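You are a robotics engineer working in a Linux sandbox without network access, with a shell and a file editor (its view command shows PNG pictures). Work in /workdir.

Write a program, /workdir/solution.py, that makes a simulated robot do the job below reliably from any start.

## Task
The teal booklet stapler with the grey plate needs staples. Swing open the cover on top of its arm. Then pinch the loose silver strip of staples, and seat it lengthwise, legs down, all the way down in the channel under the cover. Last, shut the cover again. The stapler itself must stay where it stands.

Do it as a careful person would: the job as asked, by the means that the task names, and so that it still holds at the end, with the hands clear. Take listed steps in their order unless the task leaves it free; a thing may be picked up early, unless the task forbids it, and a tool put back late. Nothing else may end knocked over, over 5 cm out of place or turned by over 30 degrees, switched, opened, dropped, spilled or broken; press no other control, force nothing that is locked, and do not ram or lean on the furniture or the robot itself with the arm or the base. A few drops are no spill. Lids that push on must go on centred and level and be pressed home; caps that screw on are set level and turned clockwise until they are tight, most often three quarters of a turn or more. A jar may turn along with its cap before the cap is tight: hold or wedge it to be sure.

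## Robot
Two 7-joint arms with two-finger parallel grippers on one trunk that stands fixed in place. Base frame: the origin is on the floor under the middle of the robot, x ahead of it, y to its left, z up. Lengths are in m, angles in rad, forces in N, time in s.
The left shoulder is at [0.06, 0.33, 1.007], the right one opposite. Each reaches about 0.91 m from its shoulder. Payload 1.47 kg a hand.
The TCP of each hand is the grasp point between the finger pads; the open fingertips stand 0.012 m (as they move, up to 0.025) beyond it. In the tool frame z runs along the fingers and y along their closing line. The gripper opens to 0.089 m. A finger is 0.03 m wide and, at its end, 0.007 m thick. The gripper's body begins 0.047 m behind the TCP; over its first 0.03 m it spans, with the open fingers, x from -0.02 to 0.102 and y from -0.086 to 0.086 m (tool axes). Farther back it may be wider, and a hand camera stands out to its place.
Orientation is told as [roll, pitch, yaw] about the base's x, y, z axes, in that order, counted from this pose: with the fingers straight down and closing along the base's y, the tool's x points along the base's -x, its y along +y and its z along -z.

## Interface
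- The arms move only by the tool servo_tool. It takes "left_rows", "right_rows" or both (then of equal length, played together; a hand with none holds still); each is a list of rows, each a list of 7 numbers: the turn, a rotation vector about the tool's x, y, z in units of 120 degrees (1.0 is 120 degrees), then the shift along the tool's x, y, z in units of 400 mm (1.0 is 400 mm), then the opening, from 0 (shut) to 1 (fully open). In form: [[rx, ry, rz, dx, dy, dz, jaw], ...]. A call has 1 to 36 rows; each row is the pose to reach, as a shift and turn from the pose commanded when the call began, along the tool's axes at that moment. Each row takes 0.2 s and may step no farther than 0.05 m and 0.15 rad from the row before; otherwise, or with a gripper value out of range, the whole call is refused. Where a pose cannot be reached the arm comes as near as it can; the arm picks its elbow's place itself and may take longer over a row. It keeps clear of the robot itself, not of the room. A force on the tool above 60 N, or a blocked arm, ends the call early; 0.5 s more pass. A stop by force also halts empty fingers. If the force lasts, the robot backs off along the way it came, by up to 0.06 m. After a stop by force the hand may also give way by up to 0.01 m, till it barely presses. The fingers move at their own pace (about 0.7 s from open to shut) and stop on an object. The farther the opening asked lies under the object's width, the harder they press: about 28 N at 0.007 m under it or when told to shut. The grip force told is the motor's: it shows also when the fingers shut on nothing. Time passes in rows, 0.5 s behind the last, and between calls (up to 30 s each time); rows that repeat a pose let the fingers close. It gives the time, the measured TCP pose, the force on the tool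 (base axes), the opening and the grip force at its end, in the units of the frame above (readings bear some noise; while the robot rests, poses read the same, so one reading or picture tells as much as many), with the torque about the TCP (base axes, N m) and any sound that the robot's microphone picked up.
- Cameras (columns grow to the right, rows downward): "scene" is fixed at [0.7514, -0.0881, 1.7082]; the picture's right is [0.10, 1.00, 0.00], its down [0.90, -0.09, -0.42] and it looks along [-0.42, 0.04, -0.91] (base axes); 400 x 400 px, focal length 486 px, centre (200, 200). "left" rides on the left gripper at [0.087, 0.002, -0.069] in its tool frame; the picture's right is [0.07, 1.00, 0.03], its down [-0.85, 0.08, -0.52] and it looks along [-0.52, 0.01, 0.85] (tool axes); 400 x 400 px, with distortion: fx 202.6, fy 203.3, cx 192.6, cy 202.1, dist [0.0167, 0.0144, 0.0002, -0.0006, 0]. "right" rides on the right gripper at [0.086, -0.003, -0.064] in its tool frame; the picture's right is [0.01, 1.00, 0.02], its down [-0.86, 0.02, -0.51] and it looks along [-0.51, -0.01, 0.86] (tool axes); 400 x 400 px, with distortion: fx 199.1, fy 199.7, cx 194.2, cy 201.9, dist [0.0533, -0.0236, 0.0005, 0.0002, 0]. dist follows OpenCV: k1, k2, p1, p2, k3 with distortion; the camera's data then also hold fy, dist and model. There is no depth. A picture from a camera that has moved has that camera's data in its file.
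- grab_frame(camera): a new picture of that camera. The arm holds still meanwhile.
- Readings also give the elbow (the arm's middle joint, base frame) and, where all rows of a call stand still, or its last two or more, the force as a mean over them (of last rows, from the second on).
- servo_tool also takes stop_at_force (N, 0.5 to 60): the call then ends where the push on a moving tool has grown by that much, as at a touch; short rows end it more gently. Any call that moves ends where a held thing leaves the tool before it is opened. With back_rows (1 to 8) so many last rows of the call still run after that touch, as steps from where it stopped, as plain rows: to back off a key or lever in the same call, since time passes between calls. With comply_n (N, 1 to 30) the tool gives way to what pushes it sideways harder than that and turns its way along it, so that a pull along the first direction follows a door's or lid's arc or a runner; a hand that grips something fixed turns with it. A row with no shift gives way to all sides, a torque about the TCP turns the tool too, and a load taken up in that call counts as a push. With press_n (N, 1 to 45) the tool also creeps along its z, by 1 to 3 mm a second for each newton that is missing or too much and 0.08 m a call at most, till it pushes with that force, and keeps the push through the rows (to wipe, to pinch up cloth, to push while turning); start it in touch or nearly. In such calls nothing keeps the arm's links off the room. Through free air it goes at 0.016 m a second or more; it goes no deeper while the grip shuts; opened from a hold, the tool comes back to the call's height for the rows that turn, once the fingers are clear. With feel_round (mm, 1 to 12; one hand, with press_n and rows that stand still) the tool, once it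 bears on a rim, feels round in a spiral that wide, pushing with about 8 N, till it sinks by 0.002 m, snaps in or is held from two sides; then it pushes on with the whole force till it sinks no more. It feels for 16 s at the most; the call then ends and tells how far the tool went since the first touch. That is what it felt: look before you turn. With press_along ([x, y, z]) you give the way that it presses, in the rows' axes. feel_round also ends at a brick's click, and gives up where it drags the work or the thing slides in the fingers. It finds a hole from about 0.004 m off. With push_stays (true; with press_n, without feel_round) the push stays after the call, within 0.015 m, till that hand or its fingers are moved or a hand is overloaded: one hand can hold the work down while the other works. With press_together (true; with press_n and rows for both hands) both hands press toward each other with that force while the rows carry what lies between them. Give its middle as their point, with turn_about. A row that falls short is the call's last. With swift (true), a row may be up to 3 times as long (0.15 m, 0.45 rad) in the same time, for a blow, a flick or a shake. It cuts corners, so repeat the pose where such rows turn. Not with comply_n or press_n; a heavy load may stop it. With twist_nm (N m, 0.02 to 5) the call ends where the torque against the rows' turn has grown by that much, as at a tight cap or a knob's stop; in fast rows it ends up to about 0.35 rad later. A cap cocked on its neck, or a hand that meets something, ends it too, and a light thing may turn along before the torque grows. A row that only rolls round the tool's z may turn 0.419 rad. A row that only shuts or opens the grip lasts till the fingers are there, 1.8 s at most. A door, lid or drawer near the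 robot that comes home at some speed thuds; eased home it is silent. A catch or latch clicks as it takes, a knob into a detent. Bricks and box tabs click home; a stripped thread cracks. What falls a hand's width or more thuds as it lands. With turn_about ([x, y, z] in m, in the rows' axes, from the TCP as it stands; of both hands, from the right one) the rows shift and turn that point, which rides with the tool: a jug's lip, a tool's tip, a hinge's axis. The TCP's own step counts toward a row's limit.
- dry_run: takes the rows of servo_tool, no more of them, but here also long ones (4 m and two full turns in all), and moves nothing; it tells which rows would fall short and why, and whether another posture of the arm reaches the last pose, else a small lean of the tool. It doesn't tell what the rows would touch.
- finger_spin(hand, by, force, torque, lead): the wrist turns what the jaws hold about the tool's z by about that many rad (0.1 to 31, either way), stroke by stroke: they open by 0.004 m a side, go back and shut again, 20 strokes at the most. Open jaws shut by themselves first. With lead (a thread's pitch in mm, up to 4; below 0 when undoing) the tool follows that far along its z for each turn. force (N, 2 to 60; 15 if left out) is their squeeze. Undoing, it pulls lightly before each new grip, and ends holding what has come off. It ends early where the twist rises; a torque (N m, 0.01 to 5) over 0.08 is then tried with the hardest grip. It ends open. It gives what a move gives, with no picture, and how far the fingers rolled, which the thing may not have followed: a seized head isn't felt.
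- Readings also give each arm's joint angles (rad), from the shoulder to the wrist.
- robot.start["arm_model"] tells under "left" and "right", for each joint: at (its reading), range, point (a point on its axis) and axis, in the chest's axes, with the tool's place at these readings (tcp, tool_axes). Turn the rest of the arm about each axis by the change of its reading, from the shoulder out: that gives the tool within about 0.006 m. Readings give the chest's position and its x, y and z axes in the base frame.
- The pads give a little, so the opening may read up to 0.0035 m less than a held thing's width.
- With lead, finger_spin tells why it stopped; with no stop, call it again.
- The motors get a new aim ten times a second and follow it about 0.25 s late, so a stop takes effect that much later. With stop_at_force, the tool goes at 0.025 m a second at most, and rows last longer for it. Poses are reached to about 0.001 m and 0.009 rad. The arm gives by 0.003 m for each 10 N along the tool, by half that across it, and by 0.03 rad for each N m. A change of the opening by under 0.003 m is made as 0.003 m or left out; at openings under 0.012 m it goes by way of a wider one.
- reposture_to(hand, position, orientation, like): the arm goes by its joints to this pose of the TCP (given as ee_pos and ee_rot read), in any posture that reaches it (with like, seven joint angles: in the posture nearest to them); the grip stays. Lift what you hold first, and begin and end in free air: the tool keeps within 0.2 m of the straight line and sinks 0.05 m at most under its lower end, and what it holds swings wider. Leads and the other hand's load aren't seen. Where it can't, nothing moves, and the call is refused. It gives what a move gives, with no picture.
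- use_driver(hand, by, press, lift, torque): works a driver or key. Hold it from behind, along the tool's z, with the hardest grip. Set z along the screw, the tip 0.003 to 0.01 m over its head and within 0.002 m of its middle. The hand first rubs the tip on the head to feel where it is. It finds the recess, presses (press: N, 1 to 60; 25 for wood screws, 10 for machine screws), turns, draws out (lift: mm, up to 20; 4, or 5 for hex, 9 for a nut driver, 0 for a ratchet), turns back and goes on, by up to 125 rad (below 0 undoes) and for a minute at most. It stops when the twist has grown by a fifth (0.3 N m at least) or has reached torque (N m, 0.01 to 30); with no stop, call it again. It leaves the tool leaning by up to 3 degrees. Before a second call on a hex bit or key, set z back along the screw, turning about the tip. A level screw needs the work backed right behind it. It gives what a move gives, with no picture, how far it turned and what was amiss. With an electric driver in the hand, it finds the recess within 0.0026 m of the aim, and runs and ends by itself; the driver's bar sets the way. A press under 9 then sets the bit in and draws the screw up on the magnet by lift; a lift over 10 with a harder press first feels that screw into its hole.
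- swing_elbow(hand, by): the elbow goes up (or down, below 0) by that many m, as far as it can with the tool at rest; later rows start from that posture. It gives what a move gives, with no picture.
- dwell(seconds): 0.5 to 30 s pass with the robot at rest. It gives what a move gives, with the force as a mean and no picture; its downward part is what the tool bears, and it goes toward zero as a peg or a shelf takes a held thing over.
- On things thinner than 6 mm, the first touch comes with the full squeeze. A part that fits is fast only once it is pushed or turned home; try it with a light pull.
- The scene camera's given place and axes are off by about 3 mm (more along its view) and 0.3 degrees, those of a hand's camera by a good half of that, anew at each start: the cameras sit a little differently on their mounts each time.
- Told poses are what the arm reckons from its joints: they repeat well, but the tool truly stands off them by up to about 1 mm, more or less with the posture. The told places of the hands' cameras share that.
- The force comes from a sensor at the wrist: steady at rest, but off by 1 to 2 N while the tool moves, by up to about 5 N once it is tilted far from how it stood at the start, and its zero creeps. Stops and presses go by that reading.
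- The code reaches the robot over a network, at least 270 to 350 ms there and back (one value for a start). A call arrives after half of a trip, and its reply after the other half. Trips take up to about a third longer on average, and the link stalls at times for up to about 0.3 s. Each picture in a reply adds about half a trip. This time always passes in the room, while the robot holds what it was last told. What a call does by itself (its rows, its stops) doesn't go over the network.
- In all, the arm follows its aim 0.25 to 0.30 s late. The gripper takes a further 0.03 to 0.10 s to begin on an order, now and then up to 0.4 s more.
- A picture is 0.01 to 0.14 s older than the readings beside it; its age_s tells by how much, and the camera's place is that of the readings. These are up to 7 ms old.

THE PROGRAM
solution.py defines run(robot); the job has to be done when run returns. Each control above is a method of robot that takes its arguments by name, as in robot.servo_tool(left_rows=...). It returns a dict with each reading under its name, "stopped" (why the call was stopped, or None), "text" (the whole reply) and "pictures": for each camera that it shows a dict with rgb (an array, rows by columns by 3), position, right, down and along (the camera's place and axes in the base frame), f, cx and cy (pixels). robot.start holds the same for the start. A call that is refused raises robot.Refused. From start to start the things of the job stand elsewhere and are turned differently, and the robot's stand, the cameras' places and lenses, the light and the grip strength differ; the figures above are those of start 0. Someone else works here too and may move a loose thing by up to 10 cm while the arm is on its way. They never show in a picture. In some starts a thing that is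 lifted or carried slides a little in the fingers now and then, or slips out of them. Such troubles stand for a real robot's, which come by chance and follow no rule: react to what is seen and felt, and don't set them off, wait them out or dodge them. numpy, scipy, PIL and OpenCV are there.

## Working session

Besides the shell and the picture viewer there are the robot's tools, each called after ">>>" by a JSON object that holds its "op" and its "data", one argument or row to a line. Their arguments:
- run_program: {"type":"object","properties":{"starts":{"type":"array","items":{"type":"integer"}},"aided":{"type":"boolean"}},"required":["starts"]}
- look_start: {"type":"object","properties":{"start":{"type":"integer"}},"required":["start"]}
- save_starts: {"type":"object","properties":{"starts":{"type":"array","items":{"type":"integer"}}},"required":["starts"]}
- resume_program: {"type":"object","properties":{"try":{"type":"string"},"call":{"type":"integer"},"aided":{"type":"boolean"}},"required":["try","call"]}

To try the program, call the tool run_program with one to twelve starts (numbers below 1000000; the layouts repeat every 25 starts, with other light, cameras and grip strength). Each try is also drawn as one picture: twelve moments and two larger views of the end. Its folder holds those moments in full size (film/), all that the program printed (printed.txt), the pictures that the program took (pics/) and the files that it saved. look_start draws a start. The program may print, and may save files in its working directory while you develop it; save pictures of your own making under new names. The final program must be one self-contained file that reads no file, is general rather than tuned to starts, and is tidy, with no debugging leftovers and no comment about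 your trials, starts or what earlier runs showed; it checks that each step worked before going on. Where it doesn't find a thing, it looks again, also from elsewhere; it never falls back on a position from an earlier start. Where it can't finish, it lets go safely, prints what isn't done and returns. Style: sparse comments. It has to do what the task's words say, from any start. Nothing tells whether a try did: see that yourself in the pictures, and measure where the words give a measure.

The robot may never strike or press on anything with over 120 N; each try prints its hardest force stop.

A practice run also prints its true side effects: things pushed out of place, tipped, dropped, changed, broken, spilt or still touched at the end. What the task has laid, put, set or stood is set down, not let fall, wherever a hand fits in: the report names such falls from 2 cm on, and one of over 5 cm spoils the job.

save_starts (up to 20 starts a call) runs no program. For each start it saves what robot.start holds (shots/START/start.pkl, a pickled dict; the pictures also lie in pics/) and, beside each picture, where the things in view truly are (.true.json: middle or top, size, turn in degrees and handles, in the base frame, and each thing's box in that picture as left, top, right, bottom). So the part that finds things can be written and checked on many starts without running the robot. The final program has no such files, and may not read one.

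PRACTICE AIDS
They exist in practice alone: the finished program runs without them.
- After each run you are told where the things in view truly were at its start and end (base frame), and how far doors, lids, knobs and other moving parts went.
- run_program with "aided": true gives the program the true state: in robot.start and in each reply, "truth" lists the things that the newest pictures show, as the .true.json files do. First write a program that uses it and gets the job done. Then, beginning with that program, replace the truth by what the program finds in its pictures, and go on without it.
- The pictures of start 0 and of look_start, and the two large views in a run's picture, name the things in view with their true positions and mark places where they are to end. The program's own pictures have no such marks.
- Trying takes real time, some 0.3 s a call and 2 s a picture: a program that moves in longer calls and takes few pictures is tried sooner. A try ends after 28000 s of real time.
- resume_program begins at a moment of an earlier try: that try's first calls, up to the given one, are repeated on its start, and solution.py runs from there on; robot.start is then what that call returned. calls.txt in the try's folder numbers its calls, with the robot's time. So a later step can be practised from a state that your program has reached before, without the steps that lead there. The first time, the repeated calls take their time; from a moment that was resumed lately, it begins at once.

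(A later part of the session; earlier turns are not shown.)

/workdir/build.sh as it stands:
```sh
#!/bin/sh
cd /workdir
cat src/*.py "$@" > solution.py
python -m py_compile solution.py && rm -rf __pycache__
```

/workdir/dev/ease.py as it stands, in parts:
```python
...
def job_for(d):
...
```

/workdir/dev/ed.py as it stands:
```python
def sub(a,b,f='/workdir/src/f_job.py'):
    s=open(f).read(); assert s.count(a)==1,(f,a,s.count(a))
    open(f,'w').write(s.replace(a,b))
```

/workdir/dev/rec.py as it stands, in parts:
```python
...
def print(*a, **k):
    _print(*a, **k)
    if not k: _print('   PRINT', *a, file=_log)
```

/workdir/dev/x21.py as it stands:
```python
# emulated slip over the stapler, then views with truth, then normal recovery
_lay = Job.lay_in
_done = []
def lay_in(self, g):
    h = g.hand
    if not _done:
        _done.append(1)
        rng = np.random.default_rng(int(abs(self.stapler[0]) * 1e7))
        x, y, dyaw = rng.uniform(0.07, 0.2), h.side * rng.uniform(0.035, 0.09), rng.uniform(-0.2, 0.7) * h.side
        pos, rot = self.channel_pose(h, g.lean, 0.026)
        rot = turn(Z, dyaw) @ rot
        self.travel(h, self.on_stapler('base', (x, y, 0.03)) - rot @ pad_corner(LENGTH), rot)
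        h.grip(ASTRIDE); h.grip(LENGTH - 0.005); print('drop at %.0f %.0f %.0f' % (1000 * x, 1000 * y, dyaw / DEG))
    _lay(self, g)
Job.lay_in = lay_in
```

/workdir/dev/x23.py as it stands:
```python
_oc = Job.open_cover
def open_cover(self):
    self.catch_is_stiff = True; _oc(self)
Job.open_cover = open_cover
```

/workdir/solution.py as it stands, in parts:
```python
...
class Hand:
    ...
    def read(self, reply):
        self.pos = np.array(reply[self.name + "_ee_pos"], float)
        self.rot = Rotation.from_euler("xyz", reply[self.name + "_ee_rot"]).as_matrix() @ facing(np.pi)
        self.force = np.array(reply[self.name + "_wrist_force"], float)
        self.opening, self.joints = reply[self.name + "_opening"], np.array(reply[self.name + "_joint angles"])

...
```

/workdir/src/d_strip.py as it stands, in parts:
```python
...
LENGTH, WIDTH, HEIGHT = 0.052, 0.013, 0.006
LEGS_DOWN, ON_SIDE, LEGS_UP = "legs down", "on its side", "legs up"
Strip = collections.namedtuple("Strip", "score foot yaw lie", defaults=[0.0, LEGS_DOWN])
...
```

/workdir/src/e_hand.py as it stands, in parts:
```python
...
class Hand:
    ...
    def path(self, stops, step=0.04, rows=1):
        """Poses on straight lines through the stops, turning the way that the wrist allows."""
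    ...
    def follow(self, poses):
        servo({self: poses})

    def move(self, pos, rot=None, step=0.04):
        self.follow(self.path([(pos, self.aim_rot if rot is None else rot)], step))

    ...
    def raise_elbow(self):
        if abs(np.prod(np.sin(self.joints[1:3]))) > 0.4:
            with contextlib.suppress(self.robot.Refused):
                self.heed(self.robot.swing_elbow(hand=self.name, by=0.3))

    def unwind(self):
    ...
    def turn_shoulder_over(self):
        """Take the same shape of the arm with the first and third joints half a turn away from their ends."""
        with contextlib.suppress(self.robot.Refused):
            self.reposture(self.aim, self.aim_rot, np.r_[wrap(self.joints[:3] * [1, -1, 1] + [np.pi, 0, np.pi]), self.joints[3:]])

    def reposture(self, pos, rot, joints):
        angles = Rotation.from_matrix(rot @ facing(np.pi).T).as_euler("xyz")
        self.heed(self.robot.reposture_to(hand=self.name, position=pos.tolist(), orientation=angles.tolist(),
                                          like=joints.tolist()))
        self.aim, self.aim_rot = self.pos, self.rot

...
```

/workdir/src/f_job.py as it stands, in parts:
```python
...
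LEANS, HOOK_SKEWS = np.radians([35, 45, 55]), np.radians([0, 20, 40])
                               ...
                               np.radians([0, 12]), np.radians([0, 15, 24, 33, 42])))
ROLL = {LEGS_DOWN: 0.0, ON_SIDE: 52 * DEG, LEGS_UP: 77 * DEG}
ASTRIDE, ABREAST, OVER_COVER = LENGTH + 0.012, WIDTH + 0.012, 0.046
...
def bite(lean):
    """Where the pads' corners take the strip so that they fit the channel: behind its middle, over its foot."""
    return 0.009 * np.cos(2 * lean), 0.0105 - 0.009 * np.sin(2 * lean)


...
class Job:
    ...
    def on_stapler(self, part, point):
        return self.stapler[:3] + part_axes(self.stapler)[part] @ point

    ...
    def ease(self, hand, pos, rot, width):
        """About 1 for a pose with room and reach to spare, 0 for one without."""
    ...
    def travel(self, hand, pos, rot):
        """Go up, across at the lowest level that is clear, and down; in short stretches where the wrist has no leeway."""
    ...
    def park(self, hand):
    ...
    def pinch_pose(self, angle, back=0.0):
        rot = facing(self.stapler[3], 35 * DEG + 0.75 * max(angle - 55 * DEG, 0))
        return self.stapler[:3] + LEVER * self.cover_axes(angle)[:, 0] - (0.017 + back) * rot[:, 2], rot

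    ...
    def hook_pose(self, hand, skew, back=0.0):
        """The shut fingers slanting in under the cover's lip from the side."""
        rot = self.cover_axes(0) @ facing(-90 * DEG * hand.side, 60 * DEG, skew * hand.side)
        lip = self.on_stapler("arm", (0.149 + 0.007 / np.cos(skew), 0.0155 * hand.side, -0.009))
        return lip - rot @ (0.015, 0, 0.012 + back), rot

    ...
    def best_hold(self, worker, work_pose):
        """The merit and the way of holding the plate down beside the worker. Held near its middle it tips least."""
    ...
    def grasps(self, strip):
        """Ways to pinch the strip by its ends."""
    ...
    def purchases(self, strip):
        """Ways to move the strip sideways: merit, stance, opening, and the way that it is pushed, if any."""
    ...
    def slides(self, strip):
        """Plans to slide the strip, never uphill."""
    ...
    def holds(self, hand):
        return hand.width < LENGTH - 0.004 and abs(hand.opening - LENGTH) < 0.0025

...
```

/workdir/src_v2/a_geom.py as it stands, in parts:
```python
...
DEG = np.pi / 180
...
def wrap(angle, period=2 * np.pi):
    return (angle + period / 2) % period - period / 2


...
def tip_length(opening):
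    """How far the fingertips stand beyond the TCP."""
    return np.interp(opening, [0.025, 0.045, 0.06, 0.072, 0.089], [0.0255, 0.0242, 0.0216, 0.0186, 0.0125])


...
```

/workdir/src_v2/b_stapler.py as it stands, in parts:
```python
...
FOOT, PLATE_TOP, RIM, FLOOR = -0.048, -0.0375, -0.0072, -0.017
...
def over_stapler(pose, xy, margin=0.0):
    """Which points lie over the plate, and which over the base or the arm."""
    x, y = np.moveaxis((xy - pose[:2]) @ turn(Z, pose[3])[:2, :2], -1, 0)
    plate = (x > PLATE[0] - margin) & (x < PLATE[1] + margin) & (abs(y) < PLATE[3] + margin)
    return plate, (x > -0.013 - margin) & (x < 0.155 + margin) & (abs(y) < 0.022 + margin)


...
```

```bash
cd /workdir/dev && python - <<'E'
from ed import sub
sub('''        failures = sum(who is hand and np.linalg.norm((where - pos)[:2]) < 0.02 and np.allclose(how, rot, atol=0.1)
                       for who, where, how in self.dead_ends)
        return max((10 * min(room, 0.04) + leeway + 6 * min(spare, 0.035)) * flip - 0.5 * failures, 0.0)
''','''        ease = (10 * min(room, 0.04) + leeway + 6 * min(spare, 0.035)) * flip
        return max(ease - 0.5 * self.failures(hand, pos, rot), 0.0)

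    def failures(self, hand, pos, rot):
        return sum(who is hand and np.linalg.norm((where - pos)[:2]) < 0.02 and np.allclose(how, rot, atol=0.1)
                   for who, where, how in self.dead_ends)
''')
sub('''            return self.best_hold(worker, self.pinch_pose(0))[0] * reaches * (1 - 0.05 * worker.side)
''','''            trust = 0.2 ** self.failures(worker, *self.pinch_pose(self.stapler[4], back=0.05))
            return self.best_hold(worker, self.pinch_pose(0))[0] * reaches * trust * (1 - 0.05 * worker.side)
''')
sub('''    def hover(self, stance, height, width):
        hand = stance.hand
        self.park(hand.mate)
        hand.width = width
        self.travel(hand, stance.pos + height * Z, stance.rot)
        if abs(hand.joints[2]) > 100 * DEG and not self.holds(hand):
            self.travel(hand, np.array([*stance.pos[:2], self.table.z + 0.34]), stance.rot)
            hand.turn_shoulder_over()
            self.travel(hand, stance.pos + height * Z, stance.rot)
        return hand
''','''    def approach(self, hand, pos, rot, width):
        """Travel, and arrive with the shoulder's joints well away from their ends."""
        hand.width = width
        self.travel(hand, pos, rot)
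        if abs(hand.joints[2]) > 100 * DEG and not self.holds(hand):
            self.travel(hand, np.array([*pos[:2], self.table.z + 0.34]), rot)
            hand.turn_shoulder_over()
            self.travel(hand, pos, rot)

    def hover(self, stance, height, width):
        self.park(stance.hand.mate)
        self.approach(stance.hand, stance.pos + height * Z, stance.rot, width)
        return stance.hand
''')
sub('''        worker.width = 0.0
        self.travel(worker, *self.hook_pose(worker, skew, back=0.04))
''','''        self.approach(worker, *self.hook_pose(worker, skew, back=0.04), 0.0)
''')
E
cd .. && ./build.sh dev/rec.py dev/x21.py dev/x23.py
```

```text
(no output)
```

>>> {"op": "run_program", "data": {
  "starts": [23,15,17,18,22,5],
  "aided": true
}}

```text
start 23: the program ran to its end; ended at 464 s after 257 calls; force stops 0; side effects: none; picture: runs/111_start23/film.png
truly, at the start (base frame, m): stapler cover middle [0.531, -0.117, 0.857], turned to -0.0 degrees (shut 0.0, open 100.0); strip of staples middle [0.529, 0.092, 0.796], turned 71.0 degrees; stapler magazine top [0.541, -0.118, 0.84], turned 81.0 degrees; stapler arm middle [0.541, -0.118, 0.84], turned to -0.0 degrees (shut 0.0, open 11.0); booklet stapler middle [0.572, -0.123, 0.824], turned 81.0 degrees; book middle [0.65, 0.315, 0.903], turned -49.0 degrees
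truly, at the end (base frame, m): stapler cover middle [0.531, -0.117, 0.857], turned to -0.0 degrees (shut 0.0, open 100.0); strip of staples middle [81.599, 11.395, -100.004], turned 171.0 degrees; stapler magazine top [0.541, -0.118, 0.84], turned 81.0 degrees; book middle [0.65, 0.315, 0.903], turned -49.0 degrees
truly, parts that move: stapler cover turns from 0 (shut) to 100 (open) degrees: -0 at the start, -0 to 94.3 on the way, -0 at the end; stapler arm turns from 0 (shut) to 11 (open) degrees: -0 at the start, -0 to -0 on the way, -0 at the end; embosser lever turns from 0 (shut) to 20 (open) degrees: -0 at the start, -0 to -0 on the way, -0 at the end; postal scale tare button slides from 0 (shut) to 2 (open) mm: -0 at the start, -0 to -0 on the way, -0 at the end; tag punch lever turns from 0 (shut) to 22 (open) degrees: -0 at the start, -0 to -0 on the way, -0 at the end
drop at 153 -39 -17
The strip slipped from the fingers.
The stapler is loaded and shut.

start 15: the program ran to its end; ended at 628 s after 355 calls; force stops 0; side effects: none; picture: runs/111_start15/film.png
truly, at the start (base frame, m): stapler cover middle [0.526, -0.033, 0.867], turned to -0.0 degrees (shut 0.0, open 100.0); strip of staples middle [0.488, 0.298, 0.806], turned 23.0 degrees; stapler magazine top [0.535, -0.033, 0.85], turned 89.0 degrees; can of dog food middle [0.54, 0.196, 0.857], turned 58.0 degrees
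truly, at the end (base frame, m): stapler cover middle [0.525, -0.032, 0.867], turned to -0.0 degrees (shut 0.0, open 100.0); strip of staples middle [0.48, -0.029, 0.842], turned -2.0 degrees; stapler magazine top [0.535, -0.032, 0.85], turned 89.0 degrees; can of dog food middle [0.54, 0.196, 0.857], turned 58.0 degrees
truly, parts that move: stapler cover turns from 0 (shut) to 100 (open) degrees: -0 at the start, -0 to 96.1 on the way, -0 at the end; stapler arm turns from 0 (shut) to 11 (open) degrees: -0 at the start, -0 to -0 on the way, -0 at the end; embosser lever turns from 0 (shut) to 20 (open) degrees: -0 at the start, -0 to -0 on the way, -0 at the end; tag punch lever turns from 0 (shut) to 22 (open) degrees: -0 at the start, -0 to -0 on the way, -0 at the end; postal scale tare button slides from 0 (shut) to 2 (open) mm: -0 at the start, -0 to -0 on the way, -0 at the end
drop at 154 76 -5
The strip slipped from the fingers.
Could not seat the strip: stopped in row 1 (left hand): the held thing left the tool; the commanded pose is now the measured one.
The strip slipped from the fingers.
The stapler is loaded and shut.

start 17: the program ran to its end; ended at 991 s after 625 calls; force stops 0; side effects: none; picture: runs/111_start17/film.png
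truly, at the start (base frame, m): stapler cover middle [0.572, -0.078, 0.856], turned to -0.0 degrees (shut 0.0, open 100.0); strip of staples middle [0.774, -0.047, 0.795], turned 103.0 degrees; stapler magazine top [0.582, -0.079, 0.84], turned 89.0 degrees; cream cleanser flip lid middle [0.556, 0.211, 1.003], turned to -0.0 degrees (shut 0.0, open 150.0); cream cleanser middle [0.556, 0.211, 0.895], turned -93.0 degrees; stapler arm middle [0.582, -0.079, 0.839], turned to -0.0 degrees (shut 0.0, open 11.0)
truly, at the end (base frame, m): stapler cover middle [0.471, -0.076, 0.915], turned to 95.5 degrees (shut 0.0, open 100.0); strip of staples middle [0.624, -0.108, 0.811], turned -170.0 degrees; stapler magazine top [0.582, -0.078, 0.84], turned 89.0 degrees; cream cleanser flip lid middle [0.556, 0.211, 1.003], turned to -0.0 degrees (shut 0.0, open 150.0); cream cleanser middle [0.556, 0.211, 0.895], turned -93.0 degrees; can of dog food middle [0.629, -0.282, 0.846], turned 53.0 degrees
truly, parts that move: stapler cover turns from 0 (shut) to 100 (open) degrees: -0 at the start, -0 to 95.6 on the way, 95.5 at the end; cream cleanser flip lid turns from 0 (shut) to 150 (open) degrees: -0 at the start, -0 to -0 on the way, -0 at the end; stapler arm turns from 0 (shut) to 11 (open) degrees: -0 at the start, -0 to -0 on the way, -0 at the end; postal scale tare button slides from 0 (shut) to 2 (open) mm: -0 at the start, -0 to -0 on the way, -0 at the end; tag punch lever turns from 0 (shut) to 22 (open) degrees: -0 at the start, -0 to -0 on the way, -0 at the end; embosser lever turns from 0 (shut) to 20 (open) degrees: -0 at the start, -0 to -0 on the way, -0 at the end
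Could not open the cover: the arm does not reach.
Could not open the cover: the arm has no room.
drop at 111 -62 -39
The strip slipped from the fingers.
Could not seat the strip: the strip is out of reach.
Could not seat the strip: the strip is out of reach.
Could not seat the strip: the strip is out of reach.
Could not seat the strip: the strip is out of reach.
Could not seat the strip: the strip is out of reach.
Could not seat the strip: the strip is out of reach.
Not done: seat the strip, shut the cover.

start 18: the program ran to its end; ended at 440 s after 239 calls; force stops 0; side effects: none; picture: runs/111_start18/film.png
truly, at the start (base frame, m): stapler cover middle [0.573, -0.08, 0.887], turned to 12.2 degrees (shut 0.0, open 100.0); strip of staples middle [0.704, 0.177, 0.81], turned 16.0 degrees; stapler magazine top [0.588, -0.082, 0.854], turned 82.0 degrees; stapler arm middle [0.588, -0.082, 0.854], turned to -0.0 degrees (shut 0.0, open 11.0); bottle of leather dye middle [0.587, 0.108, 0.886], turned 78.0 degrees
truly, at the end (base frame, m): stapler cover middle [0.578, -0.081, 0.871], turned to -0.0 degrees (shut 0.0, open 100.0); strip of staples middle [80.974, 15.266, -99.99], turned 172.0 degrees; stapler magazine top [0.588, -0.082, 0.854], turned 82.0 degrees
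truly, parts that move: stapler cover turns from 0 (shut) to 100 (open) degrees: 12.2 at the start, -0 to 98.1 on the way, -0 at the end; stapler arm turns from 0 (shut) to 11 (open) degrees: -0 at the start, -0 to 5.6 on the way, -0 at the end; embosser lever turns from 0 (shut) to 20 (open) degrees: -0 at the start, -0 to -0 on the way, -0 at the end; postal scale tare button slides from 0 (shut) to 2 (open) mm: -0 at the start, -0 to -0 on the way, -0 at the end; tag punch lever turns from 0 (shut) to 22 (open) degrees: -0 at the start, -0 to -0 on the way, -0 at the end
drop at 200 53 8
The strip slipped from the fingers.
The strip slipped from the fingers.
The stapler is loaded and shut.

start 22: the program ran to its end; ended at 621 s after 353 calls; force stops 0; side effects: none; picture: runs/111_start22/film.png
truly, at the start (base frame, m): stapler cover middle [0.529, -0.059, 0.864], turned to -0.0 degrees (shut 0.0, open 100.0); strip of staples middle [0.552, 0.173, 0.803], turned -141.0 degrees; stapler magazine top [0.539, -0.061, 0.848], turned 78.0 degrees; stapler arm middle [0.539, -0.061, 0.847], turned to -0.0 degrees (shut 0.0, open 11.0); box of crackers middle [0.537, -0.351, 0.91], turned 57.0 degrees; booklet stapler middle [0.569, -0.068, 0.831], turned 78.0 degrees
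truly, at the end (base frame, m): stapler cover middle [0.529, -0.059, 0.864], turned to -0.0 degrees (shut 0.0, open 100.0); strip of staples middle [81.894, 8.935, -99.997], turned 168.0 degrees; stapler magazine top [0.539, -0.061, 0.848], turned 78.0 degrees; box of crackers middle [0.537, -0.351, 0.91], turned 57.0 degrees; book middle [0.637, 0.415, 0.911], turned -8.0 degrees
truly, parts that move: stapler cover turns from 0 (shut) to 100 (open) degrees: -0 at the start, -0 to 97 on the way, -0 at the end; stapler arm turns from 0 (shut) to 11 (open) degrees: -0 at the start, -0 to -0 on the way, -0 at the end; tag punch lever turns from 0 (shut) to 22 (open) degrees: -0 at the start, -0 to -0 on the way, -0 at the end; embosser lever turns from 0 (shut) to 20 (open) degrees: -0 at the start, -0 to -0 on the way, -0 at the end; postal scale tare button slides from 0 (shut) to 2 (open) mm: -0 at the start, -0 to -0 on the way, -0 at the end
drop at 118 43 38
The strip slipped from the fingers.
The strip slipped from the fingers.
The stapler is loaded and shut.

start 5: the program ran to its end; ended at 552 s after 320 calls; force stops 0; side effects: none; picture: runs/111_start5/film.png
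truly, at the start (base frame, m): stapler cover middle [0.627, -0.083, 0.858], turned to -0.0 degrees (shut 0.0, open 100.0); strip of staples middle [0.606, 0.124, 0.797], turned -11.0 degrees; stapler magazine top [0.637, -0.084, 0.841], turned 84.0 degrees; bottle of craft paint middle [0.576, -0.266, 0.844], turned -79.0 degrees; stapler arm middle [0.637, -0.084, 0.841], turned to -0.0 degrees (shut 0.0, open 11.0)
truly, at the end (base frame, m): stapler cover middle [0.624, -0.081, 0.858], turned to -0.0 degrees (shut 0.0, open 100.0); strip of staples middle [80.392, 18.106, -100.003], turned -4.0 degrees; stapler magazine top [0.634, -0.082, 0.841], turned 85.0 degrees; bottle of craft paint middle [0.576, -0.266, 0.844], turned -79.0 degrees
truly, parts that move: stapler cover turns from 0 (shut) to 100 (open) degrees: -0 at the start, -0 to 94.9 on the way, -0 at the end; stapler arm turns from 0 (shut) to 11 (open) degrees: -0 at the start, -0 to 0.5 on the way, -0 at the end; postal scale tare button slides from 0 (shut) to 2 (open) mm: -0 at the start, -0 to -0 on the way, -0 at the end; tag punch lever turns from 0 (shut) to 22 (open) degrees: -0 at the start, -0 to -0 on the way, -0 at the end; embosser lever turns from 0 (shut) to 20 (open) degrees: -0 at the start, -0 to -0 on the way, -0 at the end; bag sealer time dial turns from -90 (shut) to 90 (open) degrees: -90 at the start, -90 to -90 on the way, -90 at the end
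drop at 166 82 19
The strip slipped from the fingers.
The stapler is loaded and shut.
```

```bash
cd /workdir && grep -nE 'near|PRINT' runs/111_start17/log.txt | cut -c1-160 | head -20; grep -E 'short' runs/111_start17/log.txt | cut -c1-300 | head; cat dev/ex29.py | head -30
```

```text
132:   PRINT Could not open the cover: the arm does not reach.
219:   PRINT Could not open the cover: the arm has no room.
350:   near r0.03 0.83 [773.8 -46.5 792.2] 102 legs down
355:   near r0.02 0.82 [773.9 -46.7 792.2] 104 legs down
371:   PRINT drop at 111 -62 -39
377:   PRINT The strip slipped from the fingers.
415:   near r0.13 0.71 [ 617.3 -145.6  802.7] 10 legs down
442:   near r0.03 0.39 [ 607.  -128.2  802.7] 81 on its side
447:   near r0.13 0.62 [ 623.1 -109.2  802.7] 11 legs down
448:   PRINT Could not seat the strip: the strip is out of reach.
510:   near r0.03 1.09 [ 624.9 -105.9  801. ] 7 legs down
511:   PRINT Could not seat the strip: the strip is out of reach.
563:   near r0.03 1.31 [ 624.6 -105.6  801.1] 7 legs down
564:   PRINT Could not seat the strip: the strip is out of reach.
618:   near r0.03 1.25 [ 624.4 -106.1  801.5] 7 legs down
619:   PRINT Could not seat the strip: the strip is out of reach.
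671:   near r0.03 1.22 [ 624.3 -105.6  800.9] 7 legs down
672:   PRINT Could not seat the strip: the strip is out of reach.
723:   near r0.03 1.15 [ 624.7 -105.8  801.7] 7 legs down
724:   PRINT Could not seat the strip: the strip is out of reach.
116 t173.1 open_cover/open_cover/swing_up/travel dry_run cov2 strip[774 -47 795] yaw103 tilt0 ## left hand would fall short: row 5, 6, 7, 8, 9 (row 5: the arm would meet the other arm; short by 0.02 m and 0.0 rad; another posture of the arm reaches the last pose)

def run(robot):
    L, H = Hand(robot, 'left'), Hand(robot, 'right')
    Hand.log = lambda s, r, tag='': print(r['text'][:200]) if r['stopped'] or 'out of reach' in r['text'] else None
    L.psi, H.psi, L.tau, H.tau = -np.pi, np.pi, 0, 0
    both(robot, L, H, ([0.40, 0.21, 1.17], -np.pi, 0), ([0.40, -0.21, 1.17], np.pi, 0), 7)
    both(robot, L, H, ([0.42, 0.35, 1.18], 0, D(30)), ([0.42, -0.07, 1.18], 0, D(30)), 24)
    k = 0
    for i, x in enumerate((0.42, 0.52, 0.62)):
        for y in (0.35, 0.21, 0.07)[::1 - 2 * (i % 2)]:
            both(robot, L, H, ([x, y, 1.18], 0, D(30)), ([x, y - 0.42, 1.18], 0, D(30)), 4)
            L.snap('svl%02d' % k); H.snap('svr%02d' % k); k += 1
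    both(robot, L, H, ([0.3, 0.6, 1.25], D(90), D(10)), ([0.3, -0.6, 1.25], -D(90), D(10)), 16)
```

View /workdir/runs/111_start17/film.png

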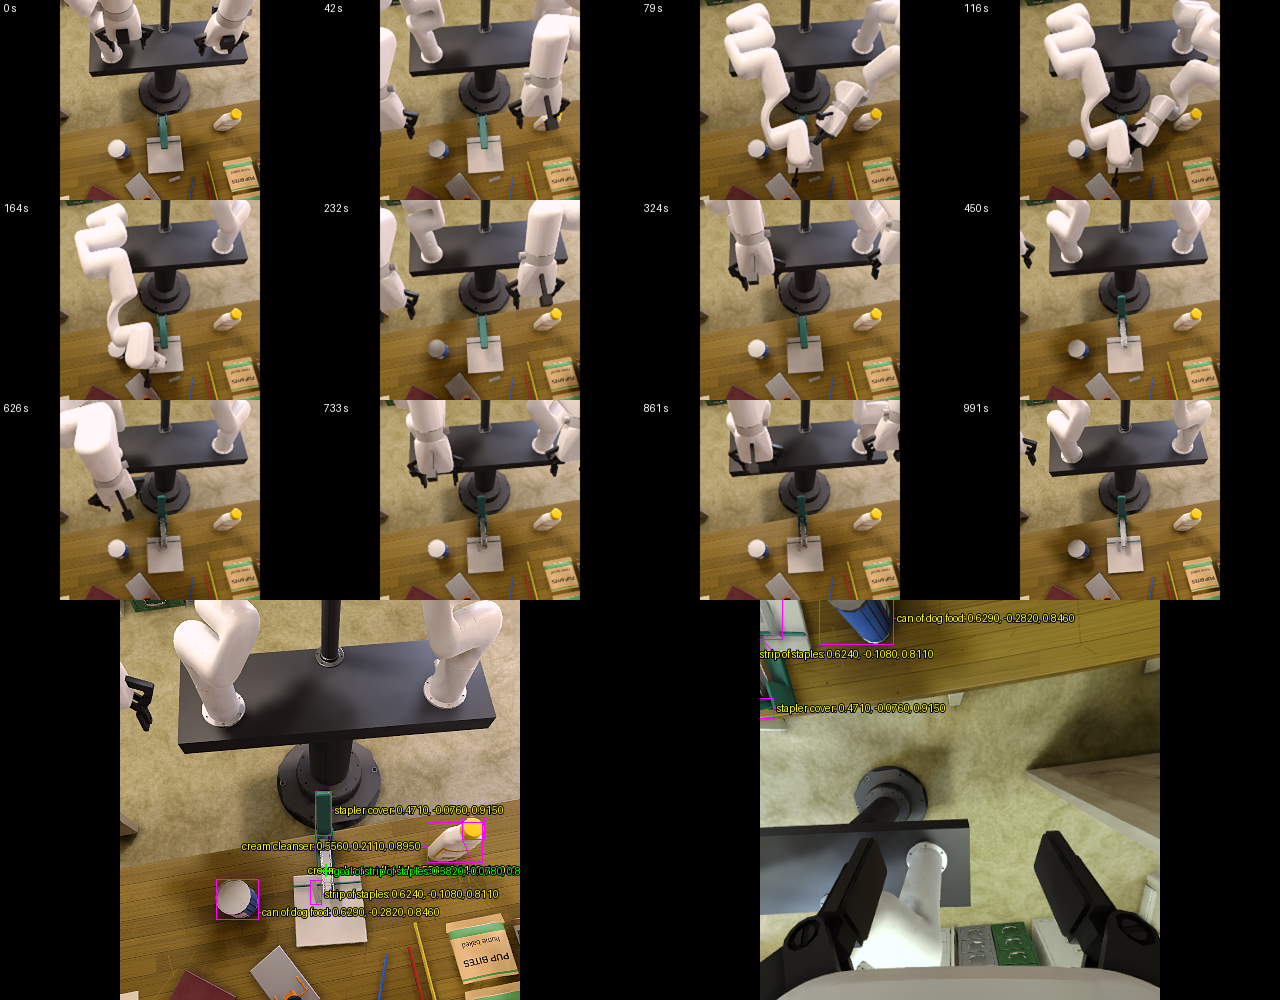

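```bash
cd /workdir && cat dev/ease3.py | head -50
```

```text
from ease import *
job=job_for('/workdir/runs/095_start17'); job.stapler[4]=0
for h in job.hands:
  for l in HOLD_LEANS:
    a,ra=h.balls(*job.hold_pose(h,l,0.004),0.0,[0.]); out=[]
    for pose in (job.pinch_pose(0),job.pinch_pose(0,0.05),job.pinch_pose(0.3),job.hook_pose(h.mate,0)):
        b,rb=h.mate.balls(*pose,0.046,[0.]); g=np.linalg.norm(a[:,None]-b,axis=-1)-ra[:,None]-rb; out.append('%d%s'%(1000*g.min(),tuple(map(int,np.unravel_index(g.argmin(),g.shape)))))
    print(h.name,round(l/DEG),out)
```

```bash
cd /workdir && sed -n 1,25p dev/ease.py | cut -c1-220; cat > dev/ease4.py <<'E'
from ease import *
import time
for run in sys.argv[1:]:
    job=job_for('/workdir/runs/'+run); job.stapler[4]=96*DEG
    rng=np.random.default_rng(0); bad=[]; n=0; t=time.time(); tm=0
    for k in range(40):
        x,y,yaw=rng.uniform(0.03,0.2),rng.choice([-1,1])*rng.uniform(0.028,0.11),rng.uniform(-0.6,0.6)
        if k==0: x,y,yaw=0.127,-0.029,0.15
        s=Strip(1.0,job.on_stapler('base',(x,y,FOOT)),yaw+job.stapler[3])
        if over_stapler(job.stapler,s.foot[:2])[0]: s=s._replace(foot=s.foot+0.0105*Z)
        t=time.time()
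        if not job.grasps(s):
            n+=1
            if not list(job.slides(s)): bad.append('%d/%d/%d(%d)'%(1000*x,1000*y,yaw/DEG,len(list(job.purchases(s)))))
        tm=max(tm,time.time()-t)
    print(run,'need slide',n,'stuck',bad,'%.0fs'%tm)
E
cd dev && python ease4.py 111_start17 111_start22 111_start18
```

```text
from data import *
for f in sorted(glob.glob('/workdir/src/[e-f]_*.py')): exec(compile(open(f).read(),f,'exec'))
import re
S=pickle.load(open(sorted(glob.glob('/workdir/shots/*/start.pkl'))[0],'rb'))
def job_for(d):
    T=pickle.load(open(d+'/table.pkl','rb')); job=Job(types.SimpleNamespace(start=S)); job.stapler=T['stapler'].copy()
    t=Table.__new__(Table); t.__dict__.update(T['table']); t.grid=Grid(*AREA,0.01)
    raised=(t.heights>0.025)&~np.any(over_stapler(job.stapler,t.grid.xy,0.035),0)
    t.gaps=ndimage.distance_transform_edt(~(raised[...,None]&(np.arange(-0.005,0.6,0.01)<t.heights[...,None])),sampling=0.01)
    job.table=t
    m=re.search(r"afar \[\('(\S+)', (\[[^\]]*\]), (\d+)",open(d+'/log.txt').read())
    job.leads=[Strip(float(m[1]),np.array(eval(m[2]))/1000,int(m[3])*DEG)]
    for h in job.hands: h.aim,h.aim_rot=h.home
    return job
if __name__=='__main__':
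  last={}
  for f in sorted(glob.glob('/workdir/runs/*/table.pkl')): last[int(f.split('_start')[1].split('/')[0])%25]=os.path.dirname(f)
  for k,d in sorted(last.items()):
    job=job_for(d); out='%2d '%k
    job.stapler[4]=0; t=time.time()
    f=lambda m,h:'%.2f(%3d %2d %2d %2d)'%(m,h[0]*1000,h[1]*1000,h[2]/DEG+.1,h[3]/DEG+.1)
    out+='hold '+' '.join(f(*job.best_hold(h.mate,job.pinch_pose(0))) for h in job.hands)
    for h in job.hands:
        e,k=job.hook_ease(h); out+=' pry %.2f/%2d '%(e,k/DEG+.1)+f(*job.best_hold(h,job.hook_pose(h,k)))
    print(out); continue
111_start17 need slide 28 stuck ['127/-29/8(16)', '100/-86/29(8)', '125/-61/21(48)'] 1s
111_start22 need slide 24 stuck ['127/-29/8(9)'] 1s
111_start18 need slide 25 stuck [] 1s
```

```bash
cd /workdir && sed -n '120,132p;200,219p' runs/111_start17/log.txt | sed 's/open_cover\///g; s/ strip\[.*tilt[0-9]*//' | cut -c1-170; grep -n 'hold_plate/touch' runs/111_start17/log.txt | cut -c1-150
```

```text
107 t157.4 swing_up/hold_plate grab_frame cov2
   fit [495.9 -77.9 839.8  -1.2   2.3] d [-0.2  0.7  0.2 -0.   0. ] ag 0.76 err [ 0.9 -0.9 -0.2  0.2 -0.2]
108 t157.4 swing_up/hold_plate/travel dry_run cov2
109 t160.4 swing_up/hold_plate/travel r5 p[ 689.8 -115.4  844.9] f[-0.1 -0.1  0. ] op0.0000 q21,43,-9,77,24,58,18 cov2
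   arrived right slew 13 room 30 off [-0.3  0.3 -0.2]
110 t163.5 swing_up/hold_plate/touch r13 p[ 690.7 -115.2  829.2] f[-0.4  0.   1.2] op0.0000 q21,44,-9,78,25,57,18 cov2 ## stopped in row 11 (right hand): the force on the
111 t163.5 swing_up/travel dry_run cov2
112 t168.0 swing_up/travel l10 p[ 469.6  184.  1170.4] f[-0.1 -0.3  0.7] op0.0460 q-47,-43,45,114,32,74,-7 cov2
113 t169.8 swing_up/travel swing_elbow q-3,-27,20,116,2,66,16 cov2
114 t169.8 swing_up/travel dry_run cov2
115 t173.1 swing_up/travel l10 p[ 592.1  -79.6 1168.5] f[-0.4 -0.2  0.5] op0.0460 q17,26,41,67,-45,73,57 cov2
116 t173.1 swing_up/travel dry_run cov2 ## left hand would fall short: row 5, 6, 7, 8, 9 (row 5: the arm would meet the other arm; short by 0.02 m and 0.0 rad; another po
   PRINT Could not open the cover: the arm does not reach.
176 t262.6 pry_catch/approach/travel dry_run cov2
177 t264.9 pry_catch/approach/travel l2 p[ 607.3   -3.8 1170.5] f[ 0.1 -0.5  1.5] op0.0000 q125,-20,-85,122,20,-15,-69 cov2
178 t264.9 pry_catch/approach/travel dry_run cov2
179 t266.6 pry_catch/approach/travel l2 p[ 617.7  -22.9 1142.6] f[-0.1 -0.5  1.5] op0.0000 q139,-29,-95,121,16,-20,-71 cov2
180 t268.5 pry_catch/approach/travel swing_elbow q145,-20,-114,120,-26,-21,-25 cov2
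181 t268.5 pry_catch/approach/travel dry_run cov2
182 t270.2 pry_catch/approach/travel l2 p[ 617.7  -22.1 1086.1] f[ 0.3 -0.4  1.5] op0.0000 q155,-23,-124,124,-20,-29,-33 cov2
183 t270.2 pry_catch/approach/travel dry_run cov2
184 t271.8 pry_catch/approach/travel l2 p[ 618.5  -22.8 1029.3] f[ 0.  -0.7  1.6] op0.0000 q162,-30,-130,126,-16,-37,-42 cov2
185 t271.8 pry_catch/approach/travel dry_run cov2
186 t273.5 pry_catch/approach/travel l2 p[618.  -22.7 973.2] f[ 0.3 -0.6  2.4] op0.0000 q164,-40,-130,126,-13,-43,-52 cov2
187 t274.8 pry_catch/approach/travel swing_elbow q167,-38,-135,126,-16,-43,-47 cov2
188 t274.8 pry_catch/approach/travel dry_run cov2
189 t276.4 pry_catch/approach/travel l2 p[618.4 -22.4 917.2] f[-0.2 -0.4  2.1] op0.0000 q165,-51,-131,124,-13,-48,-61 cov2
190 t277.7 pry_catch/approach/travel swing_elbow q172,-46,-142,124,-18,-49,-49 cov2
191 t277.7 pry_catch/approach/travel dry_run cov2
192 t279.7 pry_catch/approach/travel l2 p[618.3 -22.1 860.1] f[ 0.  -0.5  1.8] op0.0000 q169,-59,-136,121,-18,-52,-62 cov2
   arrived left slew 49 room 13 off [-1.1  1.  -0.4]
193 t281.0 pry_catch/approach/travel swing_elbow q174,-55,-144,120,-20,-54,-53 cov2
   PRINT Could not open the cover: the arm has no room.
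46:40 t62.1 open_cover/open_cover/pry_catch/hold_plate/touch r13 p[ 689.9 -108.1  828.2] f[-0.1  0.1  0.9] op0.0000 q27,48,-12,70,10,63,31 cov-0 strip
125:110 t163.5 open_cover/open_cover/swing_up/hold_plate/touch r13 p[ 690.7 -115.2  829.2] f[-0.4  0.   1.2] op0.0000 q21,44,-9,78,25,57,18 cov2 strip
193:169 t253.2 open_cover/open_cover/pry_catch/hold_plate/touch r13 p[ 690.3 -108.8  828.4] f[ 0.3 -0.2  1. ] op0.0000 q20,48,-1,70,1,63,35 cov2 strip
293:259 t376.9 open_cover/open_cover/swing_up/hold_plate/touch l13 p[693.4 -47.9 829.7] f[ 0.2 -0.3  1.1] op0.0000 q-140,-65,148,45,45,71,26 cov2 stri
```

```bash
cd /workdir && ./build.sh && awk 'length>120 {print FILENAME": "FNR": "length}' src/*.py; python -m pyflakes solution.py 2>&1 | head; python - <<'E'
import re,ast
s=open('/workdir/solution.py').read()
t=ast.parse(s)
names=set()
for n in ast.walk(t):
    if isinstance(n,(ast.FunctionDef,ast.ClassDef)): names.add(n.name)
    if isinstance(n,ast.Name) and isinstance(n.ctx,ast.Store): names.add(n.id)
    if isinstance(n,ast.Attribute) and isinstance(n.ctx,ast.Store): names.add(n.attr)
print([n for n in names if len(re.findall(r'\b'+n+r'\b',s))<2])
E
awk 'length>120' src/*.py
```

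```text
src/d_strip.py: 118: 122
src/e_hand.py: 167: 130
src/e_hand.py: 199: 121
src/f_job.py: 124: 122
src/f_job.py: 209: 123
src/f_job.py: 461: 121
src/f_job.py: 474: 121
src/f_job.py: 475: 121
python3.13: No module named pyflakes
['run']
    spots = np.linspace(edge - 0.007, edge, 29)[:, None, None] * side + np.linspace(-span, span, 15)[:, None] * side[::-1]
            self.reposture(self.aim, self.aim_rot, np.r_[wrap(self.joints[:3] * [1, -1, 1] + [np.pi, 0, np.pi]), self.joints[3:]])
        self.follow(self.path([(self.pos + by, self.aim_rot) for by in 6 * briefly * [lag] + 4 * [lasting]], step=0.003))
        """Go up, across at the lowest level that is clear, and down; in short stretches where the wrist has no leeway."""
        return max((self.ease(hand, *self.hook_pose(hand, skew, 0.04), 0.0) * (1 - skew / 2), skew) for skew in HOOK_SKEWS)
        hand.move(hand.aim + (bite(grasp.lean)[1] + (tip_length(LENGTH) - tip_length(ASTRIDE)) * np.cos(grasp.lean)) * Z)
        """Where to lay the strip so that it is easy to pinch; a quarter turn further over unless its legs point down."""
        feet = [self.on_stapler("base", (x, y, FOOT)) for x in (0.06, 0.1, 0.15) for y in (-0.2, -0.14, 0.14, 0.2, 0.26)]
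```

```bash
cd /workdir/dev && python - <<'E'
from ed import sub
D,E_='/workdir/src/d_strip.py','/workdir/src/e_hand.py'
sub('''    spots = np.linspace(edge - 0.007, edge, 29)[:, None, None] * side + np.linspace(-span, span, 15)[:, None] * side[::-1]
''','''    inward, along = np.linspace(edge - 0.007, edge, 29), np.linspace(-span, span, 15)
    spots = inward[:, None, None] * side + along[:, None] * side[::-1]
''',D)
sub('''        with contextlib.suppress(self.robot.Refused):
            self.reposture(self.aim, self.aim_rot, np.r_[wrap(self.joints[:3] * [1, -1, 1] + [np.pi, 0, np.pi]), self.joints[3:]])
''','''        shoulder = wrap(self.joints[:3] * [1, -1, 1] + [np.pi, 0, np.pi])
        with contextlib.suppress(self.robot.Refused):
            self.reposture(self.aim, self.aim_rot, np.r_[shoulder, self.joints[3:]])
''',E_)
sub('''        self.follow(self.path([(self.pos + by, self.aim_rot) for by in 6 * briefly * [lag] + 4 * [lasting]], step=0.003))
''','''        lags = 6 * briefly * [lag] + 4 * [lasting]
        self.follow(self.path([(self.pos + by, self.aim_rot) for by in lags], step=0.003))
''',E_)
sub('''"""Go up, across at the lowest level that is clear, and down; in short stretches where the wrist has no leeway."""''','''"""Go up, across at the lowest clear level, and down; in short stretches where the wrist has no leeway."""''')
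sub('''        return max((self.ease(hand, *self.hook_pose(hand, skew, 0.04), 0.0) * (1 - skew / 2), skew) for skew in HOOK_SKEWS)
''','''        return max((self.ease(hand, *self.hook_pose(hand, skew, 0.04), 0.0) * (1 - skew / 2), skew)
                   for skew in HOOK_SKEWS)
''')
sub('''        hand.move(hand.aim + (bite(grasp.lean)[1] + (tip_length(LENGTH) - tip_length(ASTRIDE)) * np.cos(grasp.lean)) * Z)
''','''        sink = (tip_length(LENGTH) - tip_length(ASTRIDE)) * np.cos(grasp.lean)
        hand.move(hand.aim + (bite(grasp.lean)[1] + sink) * Z)
''')
sub('''"""Where to lay the strip so that it is easy to pinch; a quarter turn further over unless its legs point down."""''','''"""Where to lay the strip so that it is easy to pinch; rolled a quarter turn unless its legs point down."""''')
sub('''        feet = [self.on_stapler("base", (x, y, FOOT)) for x in (0.06, 0.1, 0.15) for y in (-0.2, -0.14, 0.14, 0.2, 0.26)]
''','''        feet = [self.on_stapler("base", (x, y, FOOT)) for x, y in RESTS]
''')
sub('''ROLL = {LEGS_DOWN''','''RESTS = list(itertools.product((0.06, 0.1, 0.15), (-0.2, -0.14, 0.14, 0.2, 0.26)))
ROLL = {LEGS_DOWN''')
E
cd .. && ./build.sh dev/rec.py && rm -rf src_v3 && cp -r src src_v3
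```

```text
(no output)
```

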